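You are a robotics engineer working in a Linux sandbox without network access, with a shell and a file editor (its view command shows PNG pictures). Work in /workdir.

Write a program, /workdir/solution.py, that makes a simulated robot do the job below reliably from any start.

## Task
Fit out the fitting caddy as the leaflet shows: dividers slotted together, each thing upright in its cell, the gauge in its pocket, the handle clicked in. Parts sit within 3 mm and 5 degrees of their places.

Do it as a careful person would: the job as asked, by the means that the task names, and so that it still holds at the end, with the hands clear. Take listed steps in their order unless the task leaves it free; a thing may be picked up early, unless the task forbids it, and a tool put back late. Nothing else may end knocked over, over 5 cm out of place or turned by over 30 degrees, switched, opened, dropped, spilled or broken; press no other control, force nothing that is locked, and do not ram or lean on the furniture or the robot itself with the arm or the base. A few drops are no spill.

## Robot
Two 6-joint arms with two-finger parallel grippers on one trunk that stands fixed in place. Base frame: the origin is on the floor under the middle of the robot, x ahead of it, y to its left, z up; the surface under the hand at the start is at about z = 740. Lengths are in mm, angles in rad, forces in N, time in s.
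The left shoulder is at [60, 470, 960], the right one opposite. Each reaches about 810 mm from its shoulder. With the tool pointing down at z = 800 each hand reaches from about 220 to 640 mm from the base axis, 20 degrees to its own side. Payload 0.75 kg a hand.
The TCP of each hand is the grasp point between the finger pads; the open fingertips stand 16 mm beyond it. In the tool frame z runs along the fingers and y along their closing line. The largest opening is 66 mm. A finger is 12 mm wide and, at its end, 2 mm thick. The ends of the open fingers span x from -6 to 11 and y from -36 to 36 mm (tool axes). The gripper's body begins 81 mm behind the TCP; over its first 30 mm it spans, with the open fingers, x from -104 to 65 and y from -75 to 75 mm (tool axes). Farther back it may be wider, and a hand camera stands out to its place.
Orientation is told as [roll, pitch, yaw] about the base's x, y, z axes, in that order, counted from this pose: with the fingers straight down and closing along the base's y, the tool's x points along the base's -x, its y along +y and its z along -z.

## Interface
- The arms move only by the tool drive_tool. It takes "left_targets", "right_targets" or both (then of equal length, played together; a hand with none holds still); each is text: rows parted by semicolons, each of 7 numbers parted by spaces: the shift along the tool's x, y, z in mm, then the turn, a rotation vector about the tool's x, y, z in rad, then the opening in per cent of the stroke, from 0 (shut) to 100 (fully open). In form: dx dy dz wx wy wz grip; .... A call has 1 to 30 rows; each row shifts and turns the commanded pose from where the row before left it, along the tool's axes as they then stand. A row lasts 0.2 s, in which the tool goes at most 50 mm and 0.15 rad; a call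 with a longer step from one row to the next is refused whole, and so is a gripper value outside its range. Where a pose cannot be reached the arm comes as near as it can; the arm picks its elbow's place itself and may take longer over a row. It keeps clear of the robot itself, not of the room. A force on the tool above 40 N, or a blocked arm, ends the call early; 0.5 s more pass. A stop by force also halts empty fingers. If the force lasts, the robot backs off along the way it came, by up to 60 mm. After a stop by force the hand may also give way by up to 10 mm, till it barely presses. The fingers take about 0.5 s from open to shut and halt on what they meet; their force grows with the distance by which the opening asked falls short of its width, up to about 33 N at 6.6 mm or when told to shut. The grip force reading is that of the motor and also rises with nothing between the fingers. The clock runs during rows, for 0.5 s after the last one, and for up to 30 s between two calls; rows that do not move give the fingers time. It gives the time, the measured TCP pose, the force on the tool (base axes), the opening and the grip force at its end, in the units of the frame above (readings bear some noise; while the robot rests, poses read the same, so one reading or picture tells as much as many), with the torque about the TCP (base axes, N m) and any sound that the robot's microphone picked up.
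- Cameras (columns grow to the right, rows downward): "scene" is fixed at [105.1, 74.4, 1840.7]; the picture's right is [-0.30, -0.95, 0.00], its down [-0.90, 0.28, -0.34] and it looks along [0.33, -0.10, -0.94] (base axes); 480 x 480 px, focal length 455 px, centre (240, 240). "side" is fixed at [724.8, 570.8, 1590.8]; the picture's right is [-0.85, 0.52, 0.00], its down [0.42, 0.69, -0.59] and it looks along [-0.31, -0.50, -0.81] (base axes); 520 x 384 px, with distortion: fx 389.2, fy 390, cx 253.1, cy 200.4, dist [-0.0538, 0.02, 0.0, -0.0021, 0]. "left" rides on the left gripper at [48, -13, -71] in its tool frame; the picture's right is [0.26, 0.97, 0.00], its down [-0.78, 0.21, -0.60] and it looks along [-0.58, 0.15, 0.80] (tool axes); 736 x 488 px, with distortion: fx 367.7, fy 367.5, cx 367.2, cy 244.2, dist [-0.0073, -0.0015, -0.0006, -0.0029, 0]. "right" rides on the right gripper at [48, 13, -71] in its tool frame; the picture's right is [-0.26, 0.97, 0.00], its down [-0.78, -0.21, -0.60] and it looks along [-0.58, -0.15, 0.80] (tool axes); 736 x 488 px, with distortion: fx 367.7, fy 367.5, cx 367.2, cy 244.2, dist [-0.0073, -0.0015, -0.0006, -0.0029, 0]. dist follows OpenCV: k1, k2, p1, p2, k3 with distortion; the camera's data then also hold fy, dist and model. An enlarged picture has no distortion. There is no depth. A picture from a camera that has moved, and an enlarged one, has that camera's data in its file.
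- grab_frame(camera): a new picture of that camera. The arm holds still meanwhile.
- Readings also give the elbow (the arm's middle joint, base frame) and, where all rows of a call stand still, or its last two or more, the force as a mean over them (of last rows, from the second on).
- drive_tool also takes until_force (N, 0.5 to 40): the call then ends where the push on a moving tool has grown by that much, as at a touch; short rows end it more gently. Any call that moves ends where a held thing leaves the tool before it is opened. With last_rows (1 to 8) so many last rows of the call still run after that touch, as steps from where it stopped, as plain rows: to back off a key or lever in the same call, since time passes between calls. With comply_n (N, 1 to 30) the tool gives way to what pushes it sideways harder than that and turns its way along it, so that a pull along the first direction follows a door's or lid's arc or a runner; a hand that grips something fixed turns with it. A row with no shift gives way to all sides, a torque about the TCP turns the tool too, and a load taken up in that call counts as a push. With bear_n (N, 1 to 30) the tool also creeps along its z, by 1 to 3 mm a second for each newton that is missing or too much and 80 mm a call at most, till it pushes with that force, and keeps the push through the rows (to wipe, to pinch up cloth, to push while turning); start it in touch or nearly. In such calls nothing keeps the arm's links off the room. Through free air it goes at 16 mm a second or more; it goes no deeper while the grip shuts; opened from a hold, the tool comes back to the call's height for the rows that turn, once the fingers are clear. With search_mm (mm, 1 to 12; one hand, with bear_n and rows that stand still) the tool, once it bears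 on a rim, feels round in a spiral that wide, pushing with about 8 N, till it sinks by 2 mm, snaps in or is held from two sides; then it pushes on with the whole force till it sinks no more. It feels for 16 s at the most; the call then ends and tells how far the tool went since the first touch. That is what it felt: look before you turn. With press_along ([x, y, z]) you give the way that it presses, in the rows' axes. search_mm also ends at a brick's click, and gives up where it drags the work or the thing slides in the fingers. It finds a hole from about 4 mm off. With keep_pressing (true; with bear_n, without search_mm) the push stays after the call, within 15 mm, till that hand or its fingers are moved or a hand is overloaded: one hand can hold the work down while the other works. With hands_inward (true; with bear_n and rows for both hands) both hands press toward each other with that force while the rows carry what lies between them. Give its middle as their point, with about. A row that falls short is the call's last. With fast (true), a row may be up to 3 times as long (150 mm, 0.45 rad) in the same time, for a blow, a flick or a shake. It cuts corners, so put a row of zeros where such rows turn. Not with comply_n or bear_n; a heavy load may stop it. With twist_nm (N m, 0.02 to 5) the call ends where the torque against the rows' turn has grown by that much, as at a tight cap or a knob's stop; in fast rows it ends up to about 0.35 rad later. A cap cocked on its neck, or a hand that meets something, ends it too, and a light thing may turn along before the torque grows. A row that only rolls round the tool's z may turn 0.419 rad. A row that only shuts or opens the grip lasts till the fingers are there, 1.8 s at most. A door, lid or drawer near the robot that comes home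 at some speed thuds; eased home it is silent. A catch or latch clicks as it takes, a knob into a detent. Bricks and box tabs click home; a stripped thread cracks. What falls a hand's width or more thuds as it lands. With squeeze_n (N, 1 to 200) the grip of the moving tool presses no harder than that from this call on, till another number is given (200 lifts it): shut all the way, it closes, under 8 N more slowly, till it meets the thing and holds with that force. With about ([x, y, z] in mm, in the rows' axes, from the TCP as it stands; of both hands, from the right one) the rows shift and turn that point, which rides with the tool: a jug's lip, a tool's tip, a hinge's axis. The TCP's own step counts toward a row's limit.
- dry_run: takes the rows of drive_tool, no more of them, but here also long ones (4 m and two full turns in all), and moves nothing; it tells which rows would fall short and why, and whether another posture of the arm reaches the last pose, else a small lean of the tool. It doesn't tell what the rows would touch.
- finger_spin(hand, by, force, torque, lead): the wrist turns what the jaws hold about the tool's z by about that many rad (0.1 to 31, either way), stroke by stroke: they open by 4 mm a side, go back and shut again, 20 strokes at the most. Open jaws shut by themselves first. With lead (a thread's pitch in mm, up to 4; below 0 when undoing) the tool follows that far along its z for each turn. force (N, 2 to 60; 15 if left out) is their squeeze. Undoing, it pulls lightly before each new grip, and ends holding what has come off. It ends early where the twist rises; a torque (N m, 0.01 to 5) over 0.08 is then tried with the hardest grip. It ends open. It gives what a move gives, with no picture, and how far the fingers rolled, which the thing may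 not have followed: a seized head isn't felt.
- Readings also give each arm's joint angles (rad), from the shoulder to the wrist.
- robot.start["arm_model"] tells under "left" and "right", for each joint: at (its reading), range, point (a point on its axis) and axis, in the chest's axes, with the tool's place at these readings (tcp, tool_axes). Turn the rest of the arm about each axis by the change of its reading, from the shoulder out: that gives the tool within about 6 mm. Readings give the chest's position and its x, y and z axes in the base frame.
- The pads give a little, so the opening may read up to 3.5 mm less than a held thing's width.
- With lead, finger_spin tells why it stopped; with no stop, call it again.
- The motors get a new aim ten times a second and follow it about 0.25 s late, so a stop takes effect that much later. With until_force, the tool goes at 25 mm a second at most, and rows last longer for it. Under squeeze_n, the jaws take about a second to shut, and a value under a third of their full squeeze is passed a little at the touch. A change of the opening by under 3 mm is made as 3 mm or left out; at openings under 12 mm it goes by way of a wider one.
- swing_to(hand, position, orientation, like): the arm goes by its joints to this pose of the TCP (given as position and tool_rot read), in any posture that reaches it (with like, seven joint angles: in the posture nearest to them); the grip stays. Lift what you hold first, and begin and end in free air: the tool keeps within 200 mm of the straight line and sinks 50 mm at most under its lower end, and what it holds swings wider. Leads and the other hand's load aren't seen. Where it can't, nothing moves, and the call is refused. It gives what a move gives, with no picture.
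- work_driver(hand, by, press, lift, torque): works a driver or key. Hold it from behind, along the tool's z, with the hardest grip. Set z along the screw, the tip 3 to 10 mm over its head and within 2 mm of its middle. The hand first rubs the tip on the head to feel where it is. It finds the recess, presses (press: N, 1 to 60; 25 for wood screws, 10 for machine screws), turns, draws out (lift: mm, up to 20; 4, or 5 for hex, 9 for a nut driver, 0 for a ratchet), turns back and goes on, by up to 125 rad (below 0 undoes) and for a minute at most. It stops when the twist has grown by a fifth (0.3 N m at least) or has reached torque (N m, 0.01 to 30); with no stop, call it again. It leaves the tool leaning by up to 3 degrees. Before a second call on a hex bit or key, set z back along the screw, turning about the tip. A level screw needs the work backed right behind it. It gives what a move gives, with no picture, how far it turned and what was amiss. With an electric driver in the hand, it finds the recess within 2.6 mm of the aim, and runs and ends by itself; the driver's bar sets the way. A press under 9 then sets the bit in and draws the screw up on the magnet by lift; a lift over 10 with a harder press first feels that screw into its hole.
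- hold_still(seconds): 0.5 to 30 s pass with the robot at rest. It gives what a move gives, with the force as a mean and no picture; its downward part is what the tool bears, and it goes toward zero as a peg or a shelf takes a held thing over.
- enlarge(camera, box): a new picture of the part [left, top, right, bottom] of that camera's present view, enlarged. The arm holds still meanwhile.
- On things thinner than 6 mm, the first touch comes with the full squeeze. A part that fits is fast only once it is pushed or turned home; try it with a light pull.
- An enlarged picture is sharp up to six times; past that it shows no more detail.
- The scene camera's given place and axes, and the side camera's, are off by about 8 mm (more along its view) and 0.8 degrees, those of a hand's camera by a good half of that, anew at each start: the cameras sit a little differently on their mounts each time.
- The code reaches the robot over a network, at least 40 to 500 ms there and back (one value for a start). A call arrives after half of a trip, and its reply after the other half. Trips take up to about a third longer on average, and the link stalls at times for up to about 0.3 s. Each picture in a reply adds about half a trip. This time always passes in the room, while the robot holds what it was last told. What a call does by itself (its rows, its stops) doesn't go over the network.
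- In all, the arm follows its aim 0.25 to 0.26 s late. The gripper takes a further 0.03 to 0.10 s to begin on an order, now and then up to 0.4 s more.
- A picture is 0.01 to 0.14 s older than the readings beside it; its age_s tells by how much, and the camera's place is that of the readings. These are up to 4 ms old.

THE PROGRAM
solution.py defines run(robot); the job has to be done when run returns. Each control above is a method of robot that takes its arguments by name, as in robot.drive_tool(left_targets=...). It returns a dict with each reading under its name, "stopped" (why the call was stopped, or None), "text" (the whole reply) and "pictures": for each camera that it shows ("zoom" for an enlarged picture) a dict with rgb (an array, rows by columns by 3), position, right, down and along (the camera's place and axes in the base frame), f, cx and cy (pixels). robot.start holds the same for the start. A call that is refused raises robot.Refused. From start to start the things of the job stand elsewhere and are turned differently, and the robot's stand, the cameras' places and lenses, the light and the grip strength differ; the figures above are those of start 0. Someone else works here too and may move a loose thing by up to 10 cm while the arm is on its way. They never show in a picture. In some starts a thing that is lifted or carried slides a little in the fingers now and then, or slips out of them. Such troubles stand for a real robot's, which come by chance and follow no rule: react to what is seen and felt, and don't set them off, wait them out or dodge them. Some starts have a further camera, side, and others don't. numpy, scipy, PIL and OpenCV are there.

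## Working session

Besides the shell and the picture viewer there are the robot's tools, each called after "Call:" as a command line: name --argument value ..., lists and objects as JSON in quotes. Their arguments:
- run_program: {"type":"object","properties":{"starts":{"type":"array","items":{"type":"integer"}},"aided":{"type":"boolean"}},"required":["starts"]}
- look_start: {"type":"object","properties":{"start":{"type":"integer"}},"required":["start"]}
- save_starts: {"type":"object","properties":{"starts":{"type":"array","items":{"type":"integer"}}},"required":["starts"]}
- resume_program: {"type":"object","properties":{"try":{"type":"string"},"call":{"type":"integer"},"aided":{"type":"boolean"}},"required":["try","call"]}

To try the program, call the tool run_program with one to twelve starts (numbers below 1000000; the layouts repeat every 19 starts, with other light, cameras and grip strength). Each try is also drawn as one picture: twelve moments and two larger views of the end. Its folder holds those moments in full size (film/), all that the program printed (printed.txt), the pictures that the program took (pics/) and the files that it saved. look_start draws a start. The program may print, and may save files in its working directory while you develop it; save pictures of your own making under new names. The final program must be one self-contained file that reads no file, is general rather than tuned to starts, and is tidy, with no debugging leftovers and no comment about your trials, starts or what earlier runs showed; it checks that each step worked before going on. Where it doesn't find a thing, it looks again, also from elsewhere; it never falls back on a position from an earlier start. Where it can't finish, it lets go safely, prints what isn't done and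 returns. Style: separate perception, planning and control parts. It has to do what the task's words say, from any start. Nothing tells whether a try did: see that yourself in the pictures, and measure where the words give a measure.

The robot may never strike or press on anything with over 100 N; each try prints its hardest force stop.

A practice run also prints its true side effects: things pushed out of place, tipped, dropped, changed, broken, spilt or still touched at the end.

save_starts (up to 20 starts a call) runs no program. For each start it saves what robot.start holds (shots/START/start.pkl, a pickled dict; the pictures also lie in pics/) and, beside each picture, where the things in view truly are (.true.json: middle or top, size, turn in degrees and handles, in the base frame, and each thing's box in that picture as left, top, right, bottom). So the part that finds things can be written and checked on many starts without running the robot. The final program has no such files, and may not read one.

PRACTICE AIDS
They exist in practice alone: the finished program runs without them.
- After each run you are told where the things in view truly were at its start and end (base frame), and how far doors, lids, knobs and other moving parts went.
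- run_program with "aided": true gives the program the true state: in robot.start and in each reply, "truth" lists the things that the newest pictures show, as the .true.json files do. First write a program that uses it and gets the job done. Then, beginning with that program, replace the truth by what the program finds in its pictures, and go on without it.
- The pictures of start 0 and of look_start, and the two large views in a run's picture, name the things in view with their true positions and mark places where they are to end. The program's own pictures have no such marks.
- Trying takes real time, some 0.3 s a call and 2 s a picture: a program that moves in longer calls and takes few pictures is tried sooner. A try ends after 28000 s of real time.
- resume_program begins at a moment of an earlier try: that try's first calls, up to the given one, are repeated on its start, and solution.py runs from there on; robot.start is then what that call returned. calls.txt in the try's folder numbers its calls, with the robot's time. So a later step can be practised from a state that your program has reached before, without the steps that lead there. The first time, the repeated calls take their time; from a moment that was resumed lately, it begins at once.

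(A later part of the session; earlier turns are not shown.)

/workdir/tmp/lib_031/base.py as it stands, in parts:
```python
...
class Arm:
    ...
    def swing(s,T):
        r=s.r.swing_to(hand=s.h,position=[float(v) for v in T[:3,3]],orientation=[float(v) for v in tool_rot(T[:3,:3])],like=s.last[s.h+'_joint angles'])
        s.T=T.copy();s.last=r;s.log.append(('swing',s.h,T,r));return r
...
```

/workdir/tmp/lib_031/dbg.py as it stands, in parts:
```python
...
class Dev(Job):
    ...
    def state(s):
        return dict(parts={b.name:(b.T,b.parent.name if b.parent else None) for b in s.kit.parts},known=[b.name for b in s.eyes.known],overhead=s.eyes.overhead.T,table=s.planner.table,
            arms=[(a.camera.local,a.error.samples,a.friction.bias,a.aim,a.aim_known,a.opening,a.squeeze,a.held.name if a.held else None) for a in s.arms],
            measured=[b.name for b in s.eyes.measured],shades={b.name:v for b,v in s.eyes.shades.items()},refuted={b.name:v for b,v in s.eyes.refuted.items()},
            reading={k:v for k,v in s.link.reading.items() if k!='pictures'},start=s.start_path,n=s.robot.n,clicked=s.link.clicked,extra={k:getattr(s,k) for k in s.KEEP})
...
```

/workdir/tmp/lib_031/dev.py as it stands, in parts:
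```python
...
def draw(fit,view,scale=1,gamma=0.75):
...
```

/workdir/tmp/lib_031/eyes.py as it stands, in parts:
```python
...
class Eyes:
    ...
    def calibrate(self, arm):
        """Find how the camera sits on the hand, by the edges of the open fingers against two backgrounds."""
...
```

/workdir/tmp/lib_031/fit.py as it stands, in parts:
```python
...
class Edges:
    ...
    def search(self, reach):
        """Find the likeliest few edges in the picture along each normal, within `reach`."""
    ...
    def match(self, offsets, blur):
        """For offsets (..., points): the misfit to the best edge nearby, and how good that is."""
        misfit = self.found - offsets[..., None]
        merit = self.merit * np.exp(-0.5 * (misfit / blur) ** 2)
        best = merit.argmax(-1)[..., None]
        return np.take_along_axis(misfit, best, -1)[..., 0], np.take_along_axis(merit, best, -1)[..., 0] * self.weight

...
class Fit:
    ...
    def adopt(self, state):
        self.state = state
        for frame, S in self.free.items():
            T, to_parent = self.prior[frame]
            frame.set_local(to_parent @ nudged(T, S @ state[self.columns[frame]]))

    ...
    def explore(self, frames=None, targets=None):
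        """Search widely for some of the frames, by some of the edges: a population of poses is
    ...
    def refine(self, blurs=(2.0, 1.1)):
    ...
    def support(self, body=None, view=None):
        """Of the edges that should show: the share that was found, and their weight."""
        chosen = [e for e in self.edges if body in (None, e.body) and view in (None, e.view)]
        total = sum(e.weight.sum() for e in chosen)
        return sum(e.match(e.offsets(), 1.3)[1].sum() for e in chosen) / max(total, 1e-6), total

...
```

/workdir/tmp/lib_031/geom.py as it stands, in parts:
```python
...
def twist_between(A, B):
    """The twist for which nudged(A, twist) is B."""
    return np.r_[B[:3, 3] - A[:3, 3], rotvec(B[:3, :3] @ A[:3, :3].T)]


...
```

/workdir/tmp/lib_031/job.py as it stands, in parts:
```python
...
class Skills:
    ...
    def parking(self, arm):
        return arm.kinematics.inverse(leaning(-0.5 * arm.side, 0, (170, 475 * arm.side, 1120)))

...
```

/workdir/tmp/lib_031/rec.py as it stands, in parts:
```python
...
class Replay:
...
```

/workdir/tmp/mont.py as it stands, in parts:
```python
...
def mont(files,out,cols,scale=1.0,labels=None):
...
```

View /workdir/runs/031_start54/film.png

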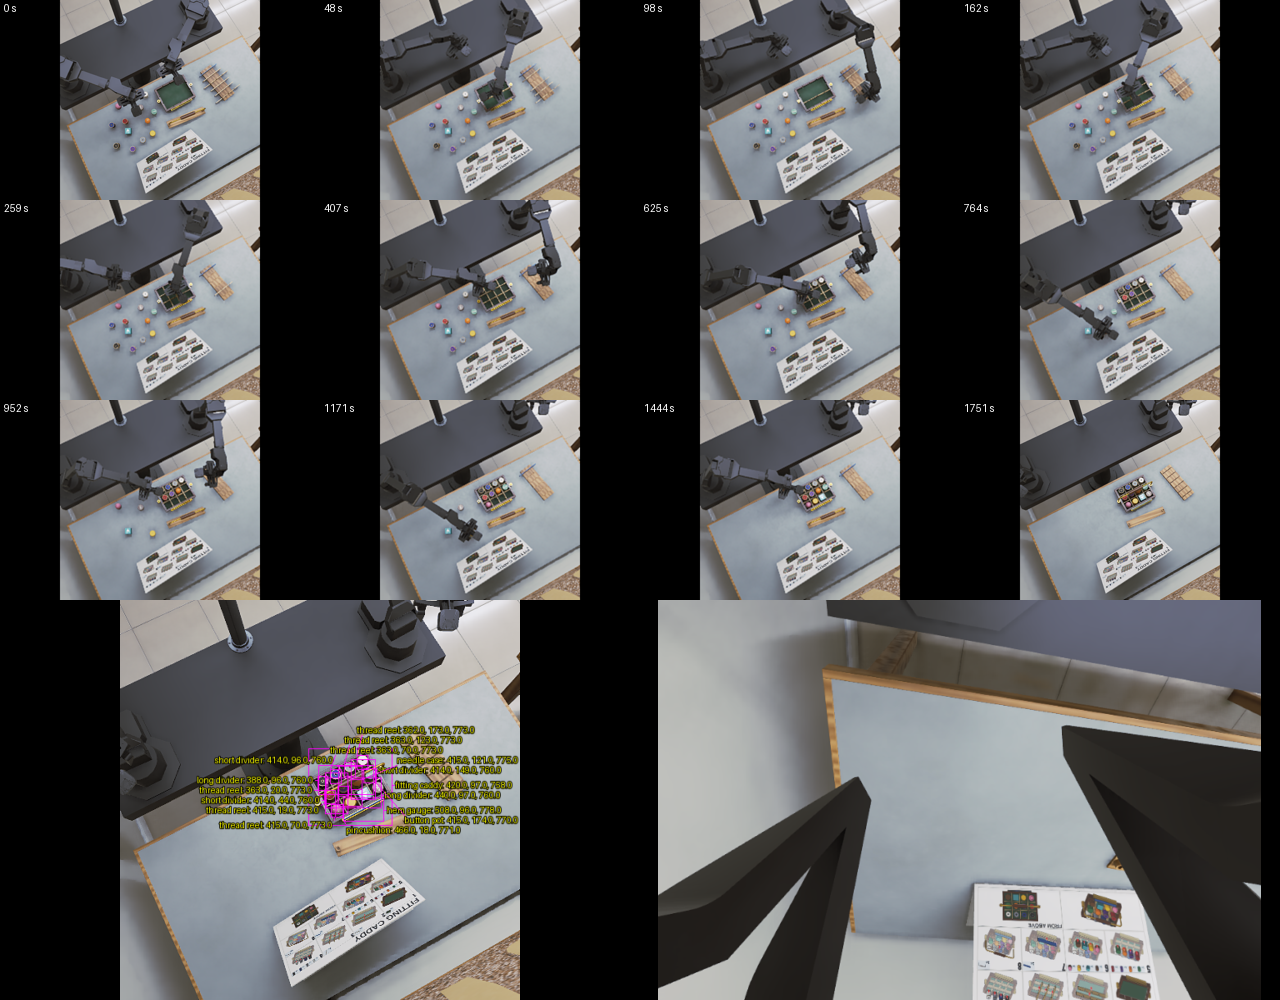

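```bash
cd /workdir; grep -v '^$' runs/031_start51/printed.txt | grep -A22 '^handle' | cut -c1-170; ls runs/031_start47/film runs/031_start47/pics | head -30
```

```text
handle right direct cost 7.1 lean 46 [ 3. -6. 93.] cpu 191 t 1297
  #135 c713 appro1938 sup 0.83 all 0.68 [-16.2  -1.6 -42.2  -0.   -0.4  -0.1]
  #136 c717 appro1949 sup 0.66 all 0.60 [-1.9  0.3  1.2  0.1  0.  -0.1]
  #137 c719 appro1949 sup 0.68 all 0.64 [ 0.6  1.   1.7 -0.5  0.   0.7]
  #138 c727 slot_2076 sup 0.52/0.76 all 0.60/0.60 gap 17.9 sl [-0.6 -0.4 -1.4  1.   0.2 -0.7] [-1.9 -2.1 68.3 -1.5 -1.6  0.3]
  #139 c732 slot_2088 sup 0.54/0.73 all 0.56/0.60 gap 17.9 sl [-0.6 -0.3 -1.4  0.7  0.2 -0.7] [ 0.2 -0.1 34.1  0.4 -2.2  0.1]
  #140 c735 slot_2094 sup 0.54/0.72 all 0.52/0.60 gap 17.9 sl [-0.8 -0.2 -1.4  0.6  0.4 -0.7] [-0.2 -0.5 22.8  0.2 -2.3 -0.3]
  #141 c738 slot_2094 sup 0.43/0.74 all 0.47/0.60 gap 17.9 sl [-0.9 -0.1 -1.5  0.6  0.2 -0.6] [-0.2  0.2 13.2  0.3 -0.6  0.1]
  #142 c742 slot_2098 sup 0.48/0.72 all 0.46/0.61 gap 17.9 sl [-1.5 -0.2 -1.7  1.2  0.9 -0.7] [ 0.5 -1.1  1.  -0.6  0.2 -0.2]
  #143 c746 slot_2101 sup 0.75/0.75 all 0.52/0.61 [-0.2 -0.8  0.9 -0.7  0.2 -0.3]
  saved at call 746
  #144 c750 appro1938 sup 0.55 all 0.54 [ -6.3   0.8 -44.    0.5  -0.1   0.1]
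  #145 c754 appro1949 sup 0.67 all 0.58 [ 0.4  2.4 -1.8  0.6 -0.1 -0. ]
   press -6.0 force [-6.2  7.1 10.1] moved [-1.5  0.7 -1.6  0.5 -0.  -0.2] gap 11.0 None
   press -11.0 force [-11.5  10.4  16. ] moved [-1.9  1.8 -2.2  1.   0.  -0.4] gap 11.0 None
   press -16.0 force [-9.9  9.2 17.9] moved [-2.4  0.9 -3.1  1.3 -0.6 -0.9] gap 11.5 snap
   STOP 760 stopped in row 3 (left hand): the held thing left the tool; the commanded pose is now the measured one
   press 0.0 force [ 0.6 -2.2 -0.3] moved [ 0.   0.8  0.9  0.2 -0.  -0.1] gap 11.5 None
Trying again: the left arm was stopped: stopped in row 3 (left hand): the held thing left the tool; the commanded pose is now the measured one.
REVIEW c761
  saved at call 772
INSPECT #146 c776  caddy 0.49
   long divider 1   0.50  112 [-0.1  1.9 -0.2  2.8  0.1  0.1] 
runs/031_start47/film:
00_0s.png
01_21s.png
02_195s.png
03_309s.png
04_429s.png
05_537s.png
06_746s.png
07_927s.png
08_1272s.png
09_1569s.png
10_2036s.png
11_2195s.png

runs/031_start47/pics:
000_left.json
000_left.png
000_right.json
000_right.png
000_scene.json
000_scene.png
000_side.json
000_side.png
002_left.json
002_left.png
004_right.json
004_right.png
006_scene.json
006_scene.png
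007_zoom.json
```

```bash
cd /workdir; cat tmp/slides.py; OMP_NUM_THREADS=1 python tmp/slides.py runs/031_start* 2>&1 | head -70
```

```text
import sys,re,glob,numpy as np
for d in sorted(glob.glob('runs/02[789]_start*')):
    out=[];cur=None;first=False
    for l in open(d+'/printed.txt'):
        m=re.match(r'^([a-z0-9 ]+) (left|right) (direct|HANDOVER)',l)
        if m: cur=m.group(1);best=0;out.append([cur,0,None]);continue
        m=re.search(r' sl \[([^\]]*)\]',l)
        if m and cur:
            v=np.array(m.group(1).split(),float);n=np.linalg.norm(v[:3])
            if n>out[-1][1]: out[-1][1:]=[n,v]
        if 'Trying again' in l and out: out[-1].append('LEFT' if 'left the' in l else l[14:50])
    print(d,len(out))
    for o in out:
        if o[1]>3.5 or len(o)>3: print('   ',o[0],round(o[1],1),o[2],*o[3:])
runs/027_start39 44
    long divider 2 4.7 [-0.5  2.7  3.8 -1.  -0.3  0.8]
    short divider 1 4.3 [ 1.4  3.   2.8 -0.2  0.6  0.2]
    short divider 2 3.6 [ 0.6  2.9  2.1 -0.4  0.8  0.5]
    short divider 3 4.7 [ 1.6  2.9  3.4 -0.3  0.3  0.7]
    black reel 4.4 [ 0.1  4.3 -0.9  4.2  0.  -2.7]
    blue reel 5.1 [-1.2  4.8 -1.2 -0.7 -0.1 -0.5]
    grey reel 4.5 [-1.1  4.4 -0.2  0.5  0.3 -0.3]
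    white reel 4.6 [-0.6  4.5 -0.9  0.7 -0.   0.3]
    red reel 0 None LEFT
    red reel 4.6 [ 0.9  4.4 -0.9  4.   0.5 -1.9]
    purple reel 4.7 [-0.9  4.5 -1.   1.9 -0.  -0.3]
    needle case 0 None the fingers did not shut on the need
    needle case 0 None the fingers did not shut on the need
    needle case 5.7 [-1.9  4.7 -2.7  2.1 -0.4 -0.2]
    button pot 5.0 [-0.4  4.9 -1.  -0.3  0.   0.5]
    pincushion 0 None the fingers did not shut on the pinc
    pincushion 0 None the fingers did not shut on the pinc
    pincushion 0 None the fingers did not shut on the pinc
    pincushion 0 None the fingers did not shut on the pinc
    pincushion 0 None the fingers did not shut on the pinc
    pincushion 0 None the fingers did not shut on the pinc
    pincushion 0 None the fingers did not shut on the pinc
    yellow pot 0 None LEFT
    yellow pot 4.1 [-0.9  4.   0.  -3.6  2.6  0.4]
    chalk box 4.7 [-0.3  4.7 -0.2 -0.3  0.3 -0. ]
    pin pot 5.0 [-0.5  4.7 -1.5 -0.8 -1.   0.8]
    pincushion 0 None the fingers did not shut on the pinc
    pincushion 0 None the fingers did not shut on the pinc
    pincushion 0 None the fingers did not shut on the pinc
    pincushion 0 None the fingers did not shut on the pinc
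    pincushion 0 None the fingers did not shut on the pinc
    pincushion 0 None the fingers did not shut on the pinc
    pincushion 0 None the fingers did not shut on the pinc the gauge is not where it should be. the gauge is not where it should be. the gauge is not where it should be.
    gauge 0 None the gauge is not where it should be.
    gauge 0 None the gauge is not where it should be.
    gauge 0 None the gauge is not where it should be.
    gauge 0 None the gauge is not where it should be.
    gauge 0 None the gauge is not where it should be.
    gauge 0 None the gauge is not where it should be.
    gauge 0 None the gauge is not where it should be.
    handle 0 None the fingers landed on something at t
    handle 4.0 [-1.   2.9  2.6  0.5 -1.6 -0.2]
    pincushion 0 None the fingers did not shut on the pinc
runs/027_start41 24
runs/028_start43 22
    black reel 0 None the black reel is not where it shoul
runs/028_start44 29
    needle case 3.7 [-1.2 -0.3 -3.5 -0.2  0.3 -0. ]
    button pot 6.0 [-3.3  0.1 -5.  -0.2 -0.1  0. ]
    yellow pot 3.6 [-1.5  0.  -3.3  0.1  0.3 -0. ]
    handle 0 None LEFT
    handle 0 None the handle is not where it should be
    handle 0 None the handle is not where it should be
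    handle 0 None the handle is not where it should be
    handle 0 None the handle is not where it should be
runs/028_start46 23
    handle 0 None the fingers landed on something at t
    handle 0 None the fingers landed on something at t
    handle 0 None the fingers landed on something at t
    handle 0 None the fingers landed on something at t
runs/028_start58 20
    white reel 0 None the white reel is not where it shoul
    pincushion 0.9 [ 0.  -0.1 -0.9 -0.2 -0.1  0.1] the pincushion caught on something.

runs/029_start40 22
    long divider 2 5.0 [-1.1  0.   4.9 -0.4  5.9 -0.3]
    black reel 0 None the black reel is not where it shoul
    black reel 5.5 [-4.5 -0.1 -3.2 -0.5 -0.5  0.1]
    button pot 5.7 [ 2.5 -0.   5.1 -0.3 -0.3  0. ]
```

```bash
cd /workdir; cat tmp/sv.py; cat lib/fit.py
```

```text
import sys;sys.path[:0]=['/workdir/lib']
from dbg import *
import find
os.makedirs('/tmp/w',exist_ok=True);os.chdir('/tmp/w')
J=Dev(rec.Replay(f'/workdir/runs/{sys.argv[1]}/rec.pkl'))
c0=find.credit
def credit(fit,bodies,*a):
    r=c0(fit,bodies,*a)
    if 'reel' in bodies[0].name or 'chalk' in bodies[0].name: print('  ',bodies[0].name,bodies[0].p.round(),'credit %.2f'%r,'support',np.round(fit.support(bodies[0]),2),'colour',np.round(colour_match(fit.views[0],bodies,fit.bodies),2),'tint',fit.views[0].tint())
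    return r
find.credit=credit
J.survey()
V=[unpack for unpack in J.pics]
ims=[rec.unpack(r)['pictures'] for n,k,r in list(rec.records(f'/workdir/runs/{sys.argv[1]}/rec.pkl'))[5:14]]
mont([list(p.values())[0]['rgb'][...,::-1].copy() for p in ims],'/workdir/tmp/a.png',5,0.7)
from parts import *

# ======================================================================================
# Perception 1: cameras, and fitting the parts' edges to pictures.
# ======================================================================================


def features(rgb):
    """Log brightness and two log colour ratios: their steps don't depend on exposure or cast."""
    logs = np.log(np.asarray(rgb, np.float32) + 14)
    return logs @ np.array([[0.3, 1, 0], [0.5, -1, 1], [0.2, 0, -1]], np.float32)


TABLE_LOOK = features(COLOURS['table'])


def looks(materials, normals, glare=0.0):
    """The features expected of these faces: the light comes from above, and may glare."""
    up = np.maximum(normals[:, 2:], 0)
    rgb = np.reshape([COLOURS[m] for m in materials], (-1, 3))
    return features(rgb + glare * up * (240 - rgb)) + 0.35 * (up - 1) * X


def camera_pose(picture):
    axes = np.array([picture['right'], picture['down'], picture['along']], float).T
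    return pose(nearest_rotation(axes), picture['position'])


class View(Frame):
    """A picture with its lens; it rides on the camera's frame (axes: right, down, along)."""

    def __init__(self, picture, camera=None):
        super().__init__(camera.T if camera else camera_pose(picture), camera)
        self.rgb = np.ascontiguousarray(picture['rgb'], np.uint8)
        self.size = np.array(self.rgb.shape[1::-1])
        self.focal = np.array([picture['f'], picture.get('fy', picture['f'])])
        self.middle = np.array([picture['cx'], picture['cy']]) - 0.5
        self.dist = np.array(picture.get('dist', np.zeros(5)), float)
        self.image = features(cv2.GaussianBlur(self.rgb.astype(np.float32), (0, 0), 0.7))
        self.hidden = np.zeros(self.rgb.shape[:2], np.uint8)    # where the robot is in the way
        self.added = None

    def project(self, points):
        local = apply(inv(self.T), points)
        x, y = (np.clip(local[..., i] / np.maximum(local[..., 2], 1e-3), -2.5, 2.5) for i in (0, 1))
        k1, k2, p1, p2, k3 = self.dist
        r = x * x + y * y
        gain = 1 + r * (k1 + r * (k2 + r * k3))
        bent = np.stack([x * gain + 2 * p1 * x * y + p2 * (r + 2 * x * x),
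                         y * gain + 2 * p2 * x * y + p1 * (r + 2 * y * y)], -1)
        return bent * self.focal + self.middle

    def rays(self, pixels):
        flat = (np.reshape(pixels, (-1, 1, 2)) - self.middle) / self.focal
        if self.dist.any():
            flat = cv2.undistortPoints(flat, np.eye(3), self.dist)
        return unit(np.c_[flat[:, 0], np.ones(len(flat))]) @ self.T[:3, :3].T

    def at_height(self, pixels, height):
        rays = self.rays(pixels)
        return self.p + rays * (height - self.p[2]) / np.minimum(rays[:, 2:], -1e-3)

    def shows(self, pixels, margin=3):
        inside = ((pixels > margin) & (pixels < self.size - 1 - margin)).all(-1)
        x, y = (np.clip(pixels[..., i], 0, self.size[i] - 1).astype(int) for i in (0, 1))
        return inside & (self.hidden[y, x] == 0)

    def faces(self, body):
        """Whether any of the body may lie within the picture."""
        x, y, z = apply(inv(self.T) @ body.T, body.centre)
        low, high = -self.middle / self.focal, (self.size - self.middle) / self.focal
        beyond = np.r_[(low * z - [x, y]) / np.hypot(1, low), ([x, y] - high * z) / np.hypot(1, high)]
        return beyond.max() < body.radius

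    def tint(self):
        """What light and exposure add to the features, judged by the table top."""
        if self.added is None:
            pixels = np.stack(np.meshgrid(*(np.arange(4, n - 4, 9) for n in self.size)), -1).reshape(-1, 2)
            x, y, _ = self.at_height(pixels, TABLE).T
            excess = self.image[pixels[:, 1], pixels[:, 0]] - TABLE_LOOK
            likely = self.shows(pixels) & (norm(excess[:, 1:], axis=1) < 0.22) & (excess[:, 0] > -0.9)
            weight = likely * np.where((abs(x - 450) < 200) & (abs(y) < 600), 1, 0.05) + 1e-6
            self.added = np.quantile(excess, 0.5, axis=0, weights=weight, method='inverted_cdf')
        return self.added

    def hide(self, bodies, margin):
        """Mask what these bodies cover, and `margin` pixels around it."""
        cell = 6
        cols, rows = (np.arange(cell / 2, n + cell / 2, cell) for n in self.size)
        rays = self.rays(np.stack(np.meshgrid(cols, rows), -1))
        covered = np.isfinite(cast(bodies, self.p, rays)[0]).reshape(len(rows), -1).astype(np.uint8)
        covered = covered.repeat(cell, 0).repeat(cell, 1)[:self.size[1], :self.size[0]]
        self.hidden |= cv2.dilate(covered, np.ones((2 * int(margin) + 1,) * 2, np.uint8))


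class Edges:
    """Points on the edges of a body that a view should show, with the colour step expected
    across each; `bodies` are all that may hide it or lie behind it. Offsets are counted in
    grains: pixels, but no finer than the models are true."""

    GRAIN = 0.42

    def __init__(self, view, body, bodies, spacing=7.0):
        def grain_at(places):
            return np.maximum(self.GRAIN * view.focal[0] / norm(places - view.p, axis=1), 1)

        self.view, self.body = view, body
        eye = apply(inv(body.T), view.p)
        ends = apply(body.T, np.concatenate([s.segments(eye) for s in body.solids]))
        along = ends[:, 1] - ends[:, 0]
        lengths = norm(np.diff(view.project(ends), axis=1)[:, 0], axis=1) / grain_at(ends.mean(1))
        counts = np.clip(np.round(lengths / spacing), lengths > 0.7, 120).astype(int)
        line = np.repeat(np.arange(len(ends)), counts)
        part = (np.arange(len(line)) - (np.cumsum(counts) - counts)[line] + 0.5) / counts[line]
        points = ends[line, 0] + along[line] * part[:, None]
        pixels, distance = view.project(points), norm(points - view.p, axis=1)
        keep = np.flatnonzero(view.shows(pixels) & ((points - view.p) @ view.T[:3, 2] > 15))
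        keep = keep[cast(bodies, view.p, unit(points[keep] - view.p))[0] > distance[keep] - 0.3]
        self.count = len(keep)
        if not self.count:
            return
        line, points, pixels = line[keep], points[keep], pixels[keep]
        across = unit(view.project(points + 0.1 * unit(along[line])) - pixels) @ [[0, 1], [-1, 0]] * grain_at(points)[:, None]
        (d0, n0, m0, _), (d1, n1, m1, _) = (cast(bodies, view.p, view.rays(pixels + side * across))
                                            for side in (-1.3, 1.3))
        gap = abs(np.minimum(d0, 1e4) - np.minimum(d1, 1e4))
        plain = m0 == m1
        use = (~plain | ((n0 * n1).sum(1) < 0.6) | (gap > 12)) & (m0 != 'robot') & (m1 != 'robot')
        self.count = use.sum()
        self.line, self.part = line[use], part[keep][use]
        self.local = apply(inv(body.T), points[use])
        self.pixels, self.across = pixels[use], across[use]
        self.normal = self.across / (self.across ** 2).sum(1, keepdims=True)
        self.step = looks(m1[use], n1[use]) - looks(m0[use], n0[use])
        self.weight = np.where(plain[use], 0.4, 1.0) * np.minimum(1, 1.5 * lengths / counts.clip(1) / spacing)[self.line]

    def offsets(self):
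        """How far each point has moved along its normal since it was laid out."""
        return ((self.view.project(apply(self.body.T, self.local)) - self.pixels) * self.normal).sum(1)

    def slopes(self, frame):
        """The offsets per twist of a frame that carries the view or the body."""
        sign = (frame in self.body.chain()) - (frame in self.view.chain())
        points = apply(self.body.T, self.local)
        moved = self.view.project(points + 0.05 * np.eye(3)[:, None]) - self.view.project(points)
        g = (moved * self.normal).sum(2).T / 0.05 * sign
        return np.c_[g, np.cross(points - frame.p, g)]

    def search(self, reach):
        """Find the likeliest few edges in the picture along each normal, within `reach`."""
        places = np.arange(-int(reach) - 3, int(reach) + 4, dtype=float)
        grid = self.pixels[:, None] + places[:, None] * self.across[:, None]
        tangent = (self.across @ [[0, 1], [-1, 0]])[:, None]
        profile = sum(cv2.remap(self.view.image, (grid + k * tangent).astype(np.float32), None, cv2.INTER_LINEAR,
                                borderMode=cv2.BORDER_REPLICATE) for k in (-1.6, 0, 1.6)) / 3
        sharp = norm((profile[:, 2:] - profile[:, :-2]) * [1, 0.6, 0.6], axis=2)
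        before, here, after = sharp[:, 1:-3], sharp[:, 2:-2], sharp[:, 3:-1]
        step = (profile[:, 6:] + profile[:, 5:-1] - profile[:, 1:-5] - profile[:, :-6]) / 2
        expected = self.step[:, None]
        slack = np.c_[0.45 + 0.4 * abs(self.step[:, :1]), 0.12 + 0.4 * norm(self.step[:, 1:], axis=1)[:, None] * [1, 1]]
        likeness = np.exp(-0.5 * (((step - 0.85 * expected) / slack[:, None]) ** 2).sum(2))
        alike = (step * expected * [1, 3, 3]).sum(2) >= -0.02
        merit = here ** 2 / (here ** 2 + 0.05 ** 2) * (0.1 + 0.9 * likeness) * np.where(alike, 1, 0.4)
        merit *= (here >= before) & (here > after) & self.view.shows(grid[:, 3:-3])
        fine = places[3:-3] + 0.5 * (after - before) / np.maximum(2 * here - before - after, 1e-6)
        best = np.argsort(-merit, axis=1)[:, :2 + int(reach) // 8]
        self.found, self.merit = np.take_along_axis(fine, best, 1), np.take_along_axis(merit, best, 1)

    def match(self, offsets, blur):
        """For offsets (..., points): the misfit to the best edge nearby, and how good that is."""
        misfit = self.found - offsets[..., None]
        merit = self.merit * np.exp(-0.5 * (misfit / blur) ** 2)
        best = merit.argmax(-1)[..., None]
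        return np.take_along_axis(misfit, best, -1)[..., 0], np.take_along_axis(merit, best, -1)[..., 0] * self.weight

    def score(self, offsets, blur):
        """Summed merit for each row of offsets, by table."""
        cell = blur / 3
        half = int((abs(self.found[self.merit > 0]).max(initial=1) + 3 * blur) / cell)
        table = self.match(np.arange(-half, half + 1)[:, None] * cell + np.zeros(self.count), blur)[1]
        return table[np.clip(offsets / cell + half + 0.5, 0, 2 * half).astype(int), np.arange(self.count)].sum(1)


class Fit:
    """Moves the `free` views and bodies ({frame: spread}) until the edges of the `targets`
    lie on those in the views."""

    STIFFNESS = 0.35        # what one well matched edge point counts against the prior

    def __init__(self, views, targets, bodies, free):
        self.views, self.targets, self.bodies, self.free = views, targets, bodies, free
        self.prior = {frame: (frame.T, frame.local @ inv(frame.T)) for frame in free}
        bounds = np.cumsum([0] + [S.shape[1] for S in free.values()])
        self.columns = {frame: slice(a, b) for frame, a, b in zip(free, bounds, bounds[1:])}
        self.state = np.zeros(bounds[-1])
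        self.information = np.eye(bounds[-1])
        self.edges = []

    def lay_out(self, frames, targets, spacing):
        """The edges of the targets in each view that one of the frames moves against them."""
        edges = (Edges(view, body, self.bodies, spacing) for view in self.views for body in targets
                 if (set(view.chain()) ^ set(body.chain())) & set(frames) and view.faces(body))
        self.edges = [e for e in edges if e.count > 2]

    def slopes(self, edges):
        J = np.zeros((edges.count, len(self.state)))
        for frame in edges.view.chain() + edges.body.chain():
            if frame in self.free:
                J[:, self.columns[frame]] = edges.slopes(frame) @ self.free[frame]
        return J

    def adopt(self, state):
        self.state = state
        for frame, S in self.free.items():
            T, to_parent = self.prior[frame]
            frame.set_local(to_parent @ nudged(T, S @ state[self.columns[frame]]))

    def undo(self):
        self.adopt(0 * self.state)

    def explore(self, frames=None, targets=None):
        """Search widely for some of the frames, by some of the edges: a population of poses is
        narrowed down on ever sharper edges."""
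        self.lay_out(frames or self.free, targets or self.targets, 11.0)
        if not self.edges:
            return self
        active = np.r_[tuple(self.columns[frame] for frame in frames or self.free)]
        slopes, origin = [self.slopes(e)[:, active] for e in self.edges], -self.state[active]
        for e, J in zip(self.edges, slopes):
            e.search(min(3 * np.percentile(norm(J, axis=1), 90) + 4, 110))
        J = np.vstack(slopes)
        gram, eye = J.T @ J / len(J), np.eye(len(active))
        random = np.random.default_rng(0)
        crowd = np.vstack([0 * origin, 1.3 * random.normal(size=(1500, len(eye)))])
        blur = max(np.sqrt(np.trace(gram)) / 3, 1.5)
        while True:
            crowd = self.climb(self.best(crowd, origin, slopes, blur, 20, gram), origin, slopes, blur)
            if blur <= 1.5:
                break
            jitter = np.linalg.cholesky(np.linalg.inv(2 * eye + 2 * gram / blur ** 2))
            crowd = np.vstack([crowd, crowd.repeat(30, 0) + random.normal(size=(30 * len(crowd), len(eye))) @ jitter.T])
            blur = max(blur / 2, 1.5)
        state = self.state.copy()
        state[active] += self.best(crowd, origin, slopes, blur, 1, gram)[0]
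        self.adopt(state)
        return self

    def best(self, crowd, origin, slopes, blur, count, gram):
        """The highest scoring poses that differ from one another in the picture."""
        score = sum(e.score(crowd @ J.T, blur) for e, J in zip(self.edges, slopes))
        score = self.STIFFNESS * score - 0.5 * ((crowd - origin) ** 2).sum(1)
        crowd, chosen = crowd[np.argsort(-score)], []
        while len(crowd) and len(chosen) < count:
            chosen.append(crowd[0])
            apart = crowd - crowd[0]
            crowd = crowd[((apart @ gram) * apart).sum(1) > (0.7 * blur) ** 2]
        return np.array(chosen)

    def climb(self, crowd, origin, slopes, blur, rounds=4):
        J = np.vstack(slopes)
        for _ in range(rounds):
            misfit, merit = np.concatenate([e.match(crowd @ S.T, blur) for e, S in zip(self.edges, slopes)], 2)
            weighted = J.T * (merit * self.STIFFNESS / blur ** 2)[:, None]
            information = weighted @ J + np.eye(J.shape[1])
            pull = weighted @ misfit[..., None] - (crowd - origin)[..., None]
            crowd = crowd + np.linalg.solve(information, pull)[..., 0]
        if J.shape[1] == len(self.state):
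            self.information = information[0]
        return crowd

    def refine(self, blurs=(2.0, 1.1)):
        for blur in blurs:
            self.lay_out(self.free, self.targets, 7.0)
            if not self.edges:
                break
            for e in self.edges:
                e.search(3 * blur + 2)
            slopes = [self.slopes(e) for e in self.edges]
            self.adopt(self.state + self.climb(0 * self.state[None], -self.state, slopes, blur, 6)[0])
        return self

    def support(self, body=None, view=None):
        """Of the edges that should show: the share that was found, and their weight."""
        chosen = [e for e in self.edges if body in (None, e.body) and view in (None, e.view)]
        total = sum(e.weight.sum() for e in chosen)
        return sum(e.match(e.offsets(), 1.3)[1].sum() for e in chosen) / max(total, 1e-6), total

    def doubt(self, frame):
        """Covariance of the frame's twist."""
        S, columns = self.free[frame], self.columns[frame]
        return S @ np.linalg.inv(self.information)[columns, columns] @ S.T
```

```bash
cd /workdir; sed -i "s#glob.glob('runs/02\[789\]_start\*')#sys.argv[1:]#" tmp/slides.py; python tmp/slides.py runs/031_start*; OMP_NUM_THREADS=1 python tmp/sv.py 031_start47 | grep -v reel
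```

```text
runs/031_start38 19
runs/031_start47 26
    red reel 3.7 [-1.7  0.2 -3.3  0.2  0.1  0. ]
    yellow pot 3.6 [-3.1 -0.  -1.9  0.5 -0.2 -0.1]
runs/031_start48 24
    long divider 2 3.6 [ 2.2  2.6  1.3 -0.8  0.1  0.8]
    blue reel 3.6 [-1.2  2.7 -2.  -0.1  0.   0.2]
    red reel 5.0 [-2.8  2.8 -3.1 -0.3  0.8  0.2]
    purple reel 0 None the purple reel is not where it shou
    pincushion 3.6 [ 1.2  2.9 -1.8 -0.8  1.   0.4]
    chalk box 4.6 [-2.6 -0.  -3.8 -0.   0.6  0.2]
runs/031_start49 23
runs/031_start50 22
    blue reel 3.5 [-2.3  0.1 -2.7 -0.5 -0.2  0.1]
runs/031_start51 21
    black reel 0 None the black reel is not where it shoul
    black reel 3.6 [-1.1 -0.1 -3.4  0.1 -0.1 -0. ]
    button pot 4.4 [-1.5 -0.1 -4.1 -0.1  0.  -0. ]
    handle 2.3 [-1.5 -0.2 -1.7  1.2  0.9 -0.7] LEFT
runs/031_start53 28
    blue reel 3.7 [-0.9  0.  -3.6 -0.  -0.3  0. ]
    white reel 0 None LEFT
    white reel 4.9 [-3.6 -0.  -3.3  0.1 -0.3 -0. ]
    red reel 4.5 [-1.8  0.2 -4.1 -0.  -0.1  0. ]
    purple reel 4.7 [-2.  -0.1 -4.3  0.  -0.3 -0. ]
    yellow pot 4.0 [-0.6  0.2 -4.   0.1  0.1  0. ]
runs/031_start54 26
    short divider 1 4.0 [ 0.1  0.1  4.   0.  -0.5 -0.2]
    white reel 3.5 [-1.2  0.1 -3.3 -0.3 -0.1  0.1]
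    needle case 0 None the needle case is not where it shou
    gauge 3.6 [ 0.6 -0.2  3.5 -0.8 -0.1  0.4]
runs/031_start55 21
    short divider 3 6.4 [ 0.3  0.2  6.4  0.3 -3.5 -0.3]
    pincushion 3.6 [-1.4 -0.  -3.3 -0.4  0.1  0. ]
runs/031_start65 20
    long divider 1 9.5 [ 2.4 -0.1  9.2 -0.6  5.4  0.3]
    chalk box 0 None the chalk box is not where it should
```

View /workdir/tmp/a.png

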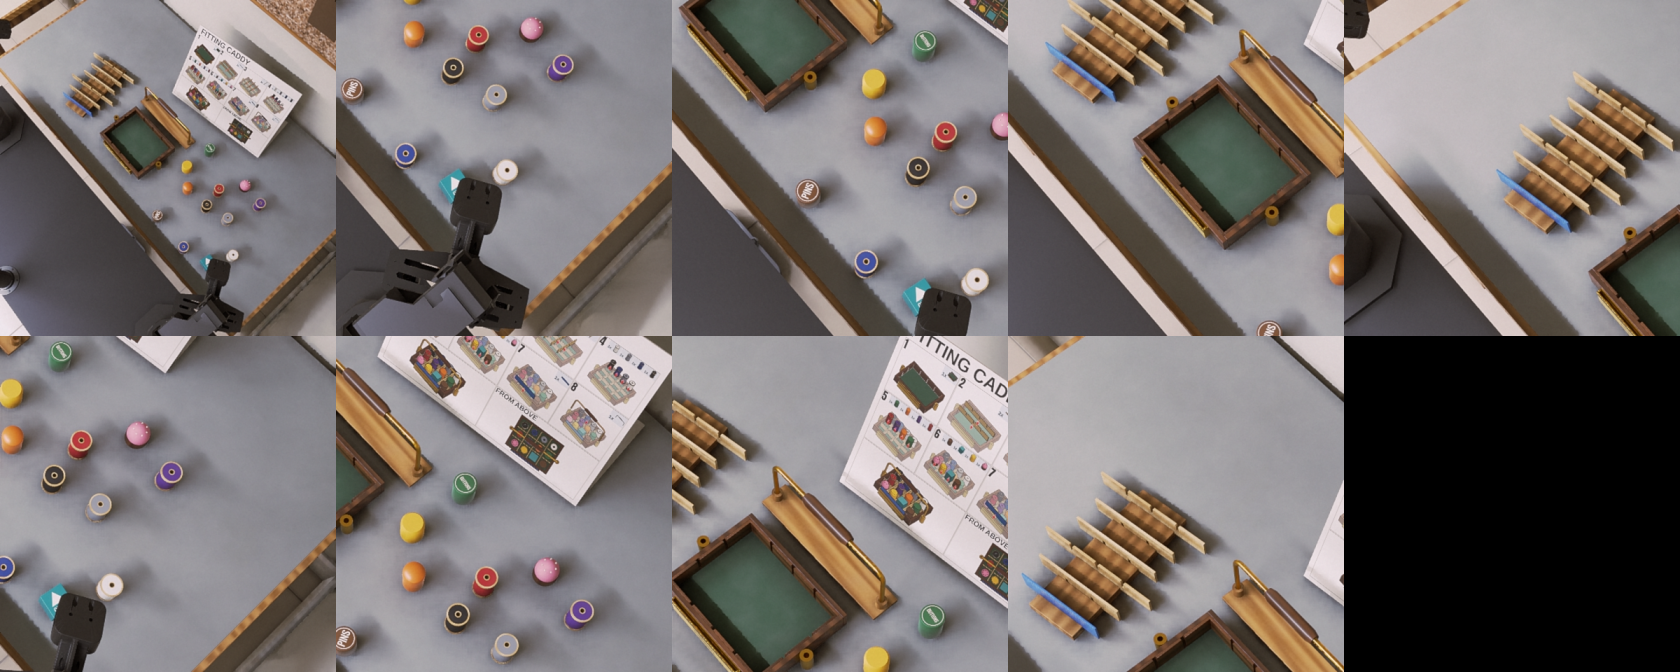

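```bash
cd /workdir; cat lib/dev.py | head -40; cat > tmp/cal.py <<'E'
import sys;sys.path[:0]=['/workdir/lib']
from dbg import *
import glob,re
os.makedirs('/tmp/w',exist_ok=True);os.chdir('/tmp/w')
ims=[]
for d in sys.argv[1:]:
    J=Dev(rec.Replay(f'{d}/rec.pkl'))
    o=d[-11:]
    for a in J.arms:
        c0=a.camera.local
        a.swing(J.parking(a));f=J.eyes.calibrate(a)
        ys=[];cur=None
        for l in open(d+'/printed.txt'):
            m=re.match(r'^([a-z0-9 ]+) (left|right) (direct|HANDOVER)',l)
            if m: cur=m.group(2)
            m=re.search(r' sl \[([^\]]*)\]',l)
            if m and cur==a.name: ys.append(float(m.group(1).split()[1]))
        o+=' | %s sup %s d %s sl %.1f'%(a.name[0],'/'.join('%.2f'%f.support(None,v)[0] for v in f.views),(twist_between(c0,a.camera.local)*S).round(1),np.median(np.abs(ys)) if ys else 0)
        ims+=[draw(f,v) for v in f.views]
    print(o)
mont(ims[:4],'/workdir/tmp/a.png',2,1)
E
OMP_NUM_THREADS=1 python tmp/cal.py /workdir/runs/031_start48 /workdir/runs/031_start{38,47,49,50,51,53,54,55,65} /workdir/runs/029_start*
```

```text
import sys,pickle,time,glob,json
sys.path.insert(0,'/workdir/tmp')
from find import *
from mont import mont
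np.set_printoptions(precision=2,suppress=True,linewidth=200)
def rpy(r): return turn(Z*r[2])@turn(Y*r[1])@turn(X*r[0])@DOWN
def read_pose(r,h): return pose(rpy(r[h+'_tool_rot']),r[h+'_position'])
def draw(fit,view,scale=1,gamma=0.75):
    im=(255*(view.rgb[...,::-1]/255.)**gamma).astype(np.uint8)
    im[view.hidden>0]//=2
    im=cv2.resize(im,None,fx=scale,fy=scale,interpolation=cv2.INTER_CUBIC)
    for e in fit.edges:
        if e.view is not view: continue
        m=e.match(e.offsets(),1.3)[1]/e.weight
        for u,k in zip(view.project(apply(e.body.T,e.local)),m):
            cv2.circle(im,tuple((((u+.5)*scale-.5)*16).astype(int)),int(16*(1+.2*scale)),(0,255,0) if k>.45 else (0,255,255) if k>.15 else (0,0,255),-1,cv2.LINE_AA,4)
    return im
def shape_step(fits,build,par,keys,sig=2.0,blur=1.5):
    """One Gauss-Newton step on shape parameters. build(par, body) -> solids or None."""
    n=len(keys);H=np.eye(n)/sig**2;g=np.zeros(n)
    for f in fits:
        f.refine((blur,))
        k=len(f.state);A=np.zeros((k+n,k+n));b=np.zeros(k+n);A[:k,:k]=np.eye(k);b[:k]=-f.state
        for e in f.edges:
            J=np.zeros((e.count,k+n));J[:,:k]=f.slopes(e)
            s0=build(par,e.body)
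            if s0 is not None:
                eye=apply(inv(e.body.T),e.view.p)
                def pts(sol):
                    E=np.concatenate([s.segments(eye) for s in sol])
                    return e.view.project(apply(e.body.T,E[e.line,0]+(E[e.line,1]-E[e.line,0])*e.part[:,None])),len(E)
                p0,l0=pts(s0)
                for i,key in enumerate(keys):
                    p1,l1=pts(cached(build,{**par,key:par[key]+1e-3},e.body))
                    if l1==l0: J[:,k+i]=np.clip(((p1-p0)*e.normal).sum(1)/1e-3,-40,40)
            r,w=e.match(e.offsets(),blur);w=w*f.STIFFNESS/blur**2
            A+=(J.T*w)@J;b+=(J.T*w)@r
        S=A[k:,:k]@np.linalg.inv(A[:k,:k]);H+=A[k:,k:]-S@A[:k,k:];g+=b[k:]-S@b[:k]
    d=np.linalg.solve(H,g);sd=np.sqrt(np.diag(np.linalg.inv(H)))
    for key,v in zip(keys,d): par[key]+=v
031_start48 | l sup 0.45/0.52 d [ 2.5 -6.4  0.6  0.2 -0.1  0.3] sl 2.6 | r sup 0.72/0.71 d [-4.5 -4.7  0.7 -0.2 -0.2  0.1] sl 0.1
031_start38 | l sup 0.55/0.61 d [ 3.2 -3.4  3.1  0.2  0.1  0. ] sl 0.1 | r sup 0.62/0.69 d [ 4.1 -0.1 -7.  -0.4 -0.1  0.1] sl 0.1
031_start47 | l sup 0.60/0.53 d [ 8.9  3.5 -4.7  0.1  0.1 -0.3] sl 0.1 | r sup 0.62/0.67 d [ 4.5 -3.8  1.1 -0.  -0.  -0.1] sl 0.1
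031_start49 | l sup 0.61/0.57 d [ 3.4 -5.5 -4.9  0.2  0.  -0.2] sl 0.2 | r sup 0.60/0.65 d [ 2.7  0.5 -3.9  0.4  0.2 -0.2] sl 0.1
031_start50 | l sup 0.53/0.56 d [ 0.   1.7  0.8  0.1  0.2 -0. ] sl 0.1 | r sup 0.58/0.67 d [-2.2  4.6 -1.9 -0.2 -0.1  0.2] sl 0.2
031_start51 | l sup 0.48/0.57 d [-3.1 -0.6 -0.7  0.1 -0.3 -0.1] sl 0.1 | r sup 0.70/0.63 d [ 2.4  0.8  5.2 -0.3  0.1  0.3] sl 0.1
031_start53 | l sup 0.52/0.55 d [ 2.7 -2.5 -4.7  0.2  0.  -0.2] sl 0.1 | r sup 0.67/0.70 d [-0.1 -1.   0.3 -0.1  0.   0.1] sl 0.1
031_start54 | l sup 0.58/0.56 d [ 4.9  0.6 -1.9  0.1 -0.1 -0. ] sl 0.1 | r sup 0.72/0.79 d [ 2.6 -0.4  1.9 -0.2  0.2  0.3] sl 0.2
031_start55 | l sup 0.55/0.62 d [ 3.4  0.1 -0.6 -0.2  0.2  0. ] sl 0.1 | r sup 0.69/0.69 d [-6.2 -1.7  1.1  0.  -0.1 -0.2] sl 0.0
031_start65 | l sup 0.43/0.54 d [-3.5  1.6  3.9  0.1  0.1 -0.2] sl 0.1 | r sup 0.65/0.61 d [ 1.4 -7.7  4.1  0.  -0.1  0.3] sl 0.1
029_start40 | l sup 0.51/0.62 d [-3.8  5.2  7.3  0.2 -0.2 -0.1] sl 0.0 | r sup 0.73/0.75 d [ 0.8  2.2 -2.8 -0.1  0.1  0.1] sl 0.1
029_start42 | l sup 0.63/0.58 d [ 0.1 -1.4  0.4  0.3 -0.3 -0.2] sl 0.1 | r sup 0.67/0.72 d [ 4.   3.7 -5.4 -0.3 -0.1  0.1] sl 0.1
029_start45 | l sup 0.48/0.52 d [-0.5  4.5  2.9 -0.  -0.3 -0.2] sl 0.1 | r sup 0.58/0.64 d [ 1.5 -0.3 -4.4  0.   0.  -0. ] sl 0.1
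029_start47 | l sup 0.61/0.54 d [ 8.9  3.5 -4.7  0.1  0.1 -0.3] sl 0.1 | r sup 0.62/0.67 d [ 4.5 -3.8  1.1 -0.  -0.  -0.1] sl 0.1
029_start52 | l sup 0.45/0.59 d [-1.2  8.7  1.8 -0.2 -0.   0. ] sl 0.1 | r sup 0.61/0.67 d [ 4.5 -2.6 -2.1 -0.1 -0.   0.2] sl 0.1
029_start56 | l sup 0.53/0.51 d [ 1.6  4.2 -3.5  0.  -0.1 -0.2] sl 0.1 | r sup 0.58/0.68 d [-1.5  3.2 -3.5 -0.1  0.   0.1] sl 0.1
029_start63 | l sup 0.62/0.57 d [-1.8  3.9  7.9 -0.1 -0.1 -0.2] sl 0.1 | r sup 0.64/0.71 d [-2.5  1.5 -1.8  0.2 -0.1 -0. ] sl 0.0
029_start65 | l sup 0.43/0.54 d [-3.5  1.6  3.9  0.1  0.1 -0.2] sl 0.1 | r sup 0.65/0.60 d [ 1.4 -7.7  4.1  0.  -0.1  0.3] sl 0.1
```

View /workdir/tmp/a.png

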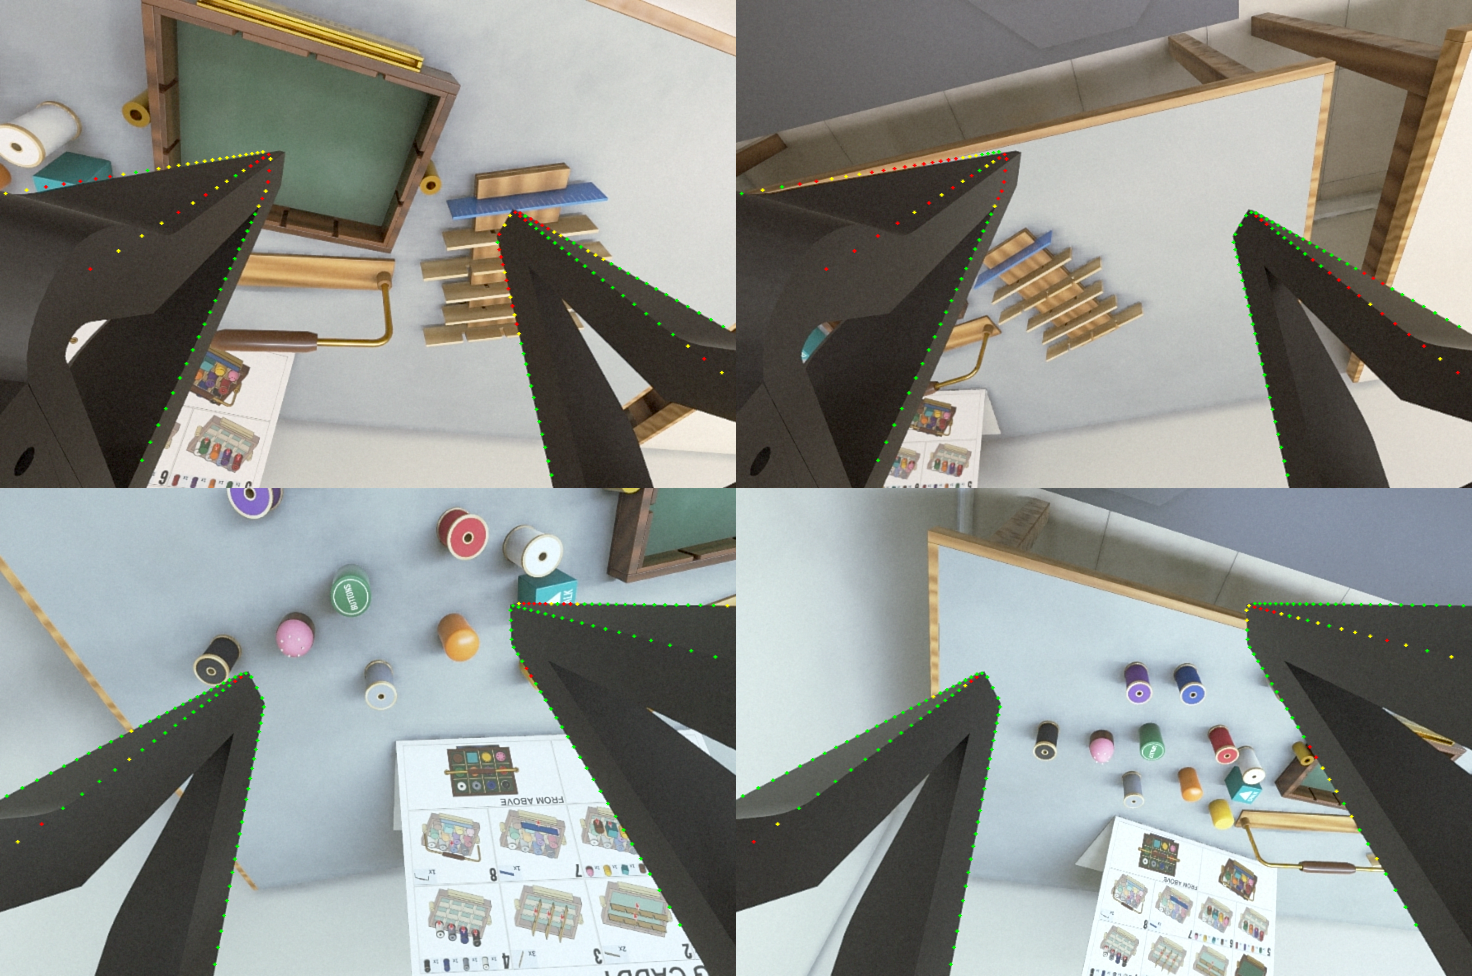

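```bash
cd /workdir; cat > tmp/cal2.py <<'E'
import sys;sys.path[:0]=['/workdir/lib']
from dbg import *
import glob,re
os.makedirs('/tmp/w',exist_ok=True);os.chdir('/tmp/w')
d='/workdir/runs/031_start48'
J=Dev(rec.Replay(f'{d}/rec.pkl'));a=J.arms[0];c0=a.camera.local
a.swing(J.parking(a));f=J.eyes.calibrate(a)
print(f.state,f.support())
res=[]
rng=np.random.default_rng(1)
for k in range(60):
    f.adopt(np.r_[rng.normal(size=3)*1.3,0,0,0]);f.explore().explore().refine()
    res.append((f.support()[0],f.state.copy()))
res.sort(key=lambda r:-r[0])
for s,st in res[:60:4]: print('%.3f'%s,st)
f.adopt(res[0][1]);f.refine()
mont([draw(f,v) for v in f.views],'/workdir/tmp/a.png',2,1)
E
OMP_NUM_THREADS=1 python tmp/cal2.py
```

```text
[-1.38 -0.89 -0.24 -0.1  -1.27  0.32] (np.float64(0.48479361434353446), np.float64(241.60000000000002))
0.522 [-1.96 -0.59 -0.92 -0.08 -0.58 -1.29]
0.488 [-1.38 -0.89 -0.24 -0.1  -1.26  0.3 ]
0.487 [-1.38 -0.89 -0.24 -0.1  -1.26  0.29]
0.486 [-1.38 -0.89 -0.24 -0.11 -1.26  0.31]
0.486 [-1.38 -0.89 -0.24 -0.1  -1.26  0.31]
0.486 [-1.38 -0.89 -0.24 -0.11 -1.26  0.31]
0.486 [-1.38 -0.89 -0.24 -0.11 -1.26  0.32]
0.485 [-1.38 -0.89 -0.24 -0.1  -1.26  0.31]
0.485 [-1.38 -0.89 -0.24 -0.1  -1.26  0.31]
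0.485 [-1.38 -0.89 -0.24 -0.1  -1.27  0.32]
0.485 [-1.38 -0.89 -0.24 -0.1  -1.26  0.31]
0.485 [-1.38 -0.89 -0.24 -0.09 -1.25  0.29]
0.485 [-1.38 -0.89 -0.24 -0.11 -1.26  0.31]
0.485 [-1.38 -0.89 -0.24 -0.1  -1.26  0.31]
0.485 [-1.38 -0.89 -0.24 -0.09 -1.26  0.29]
```

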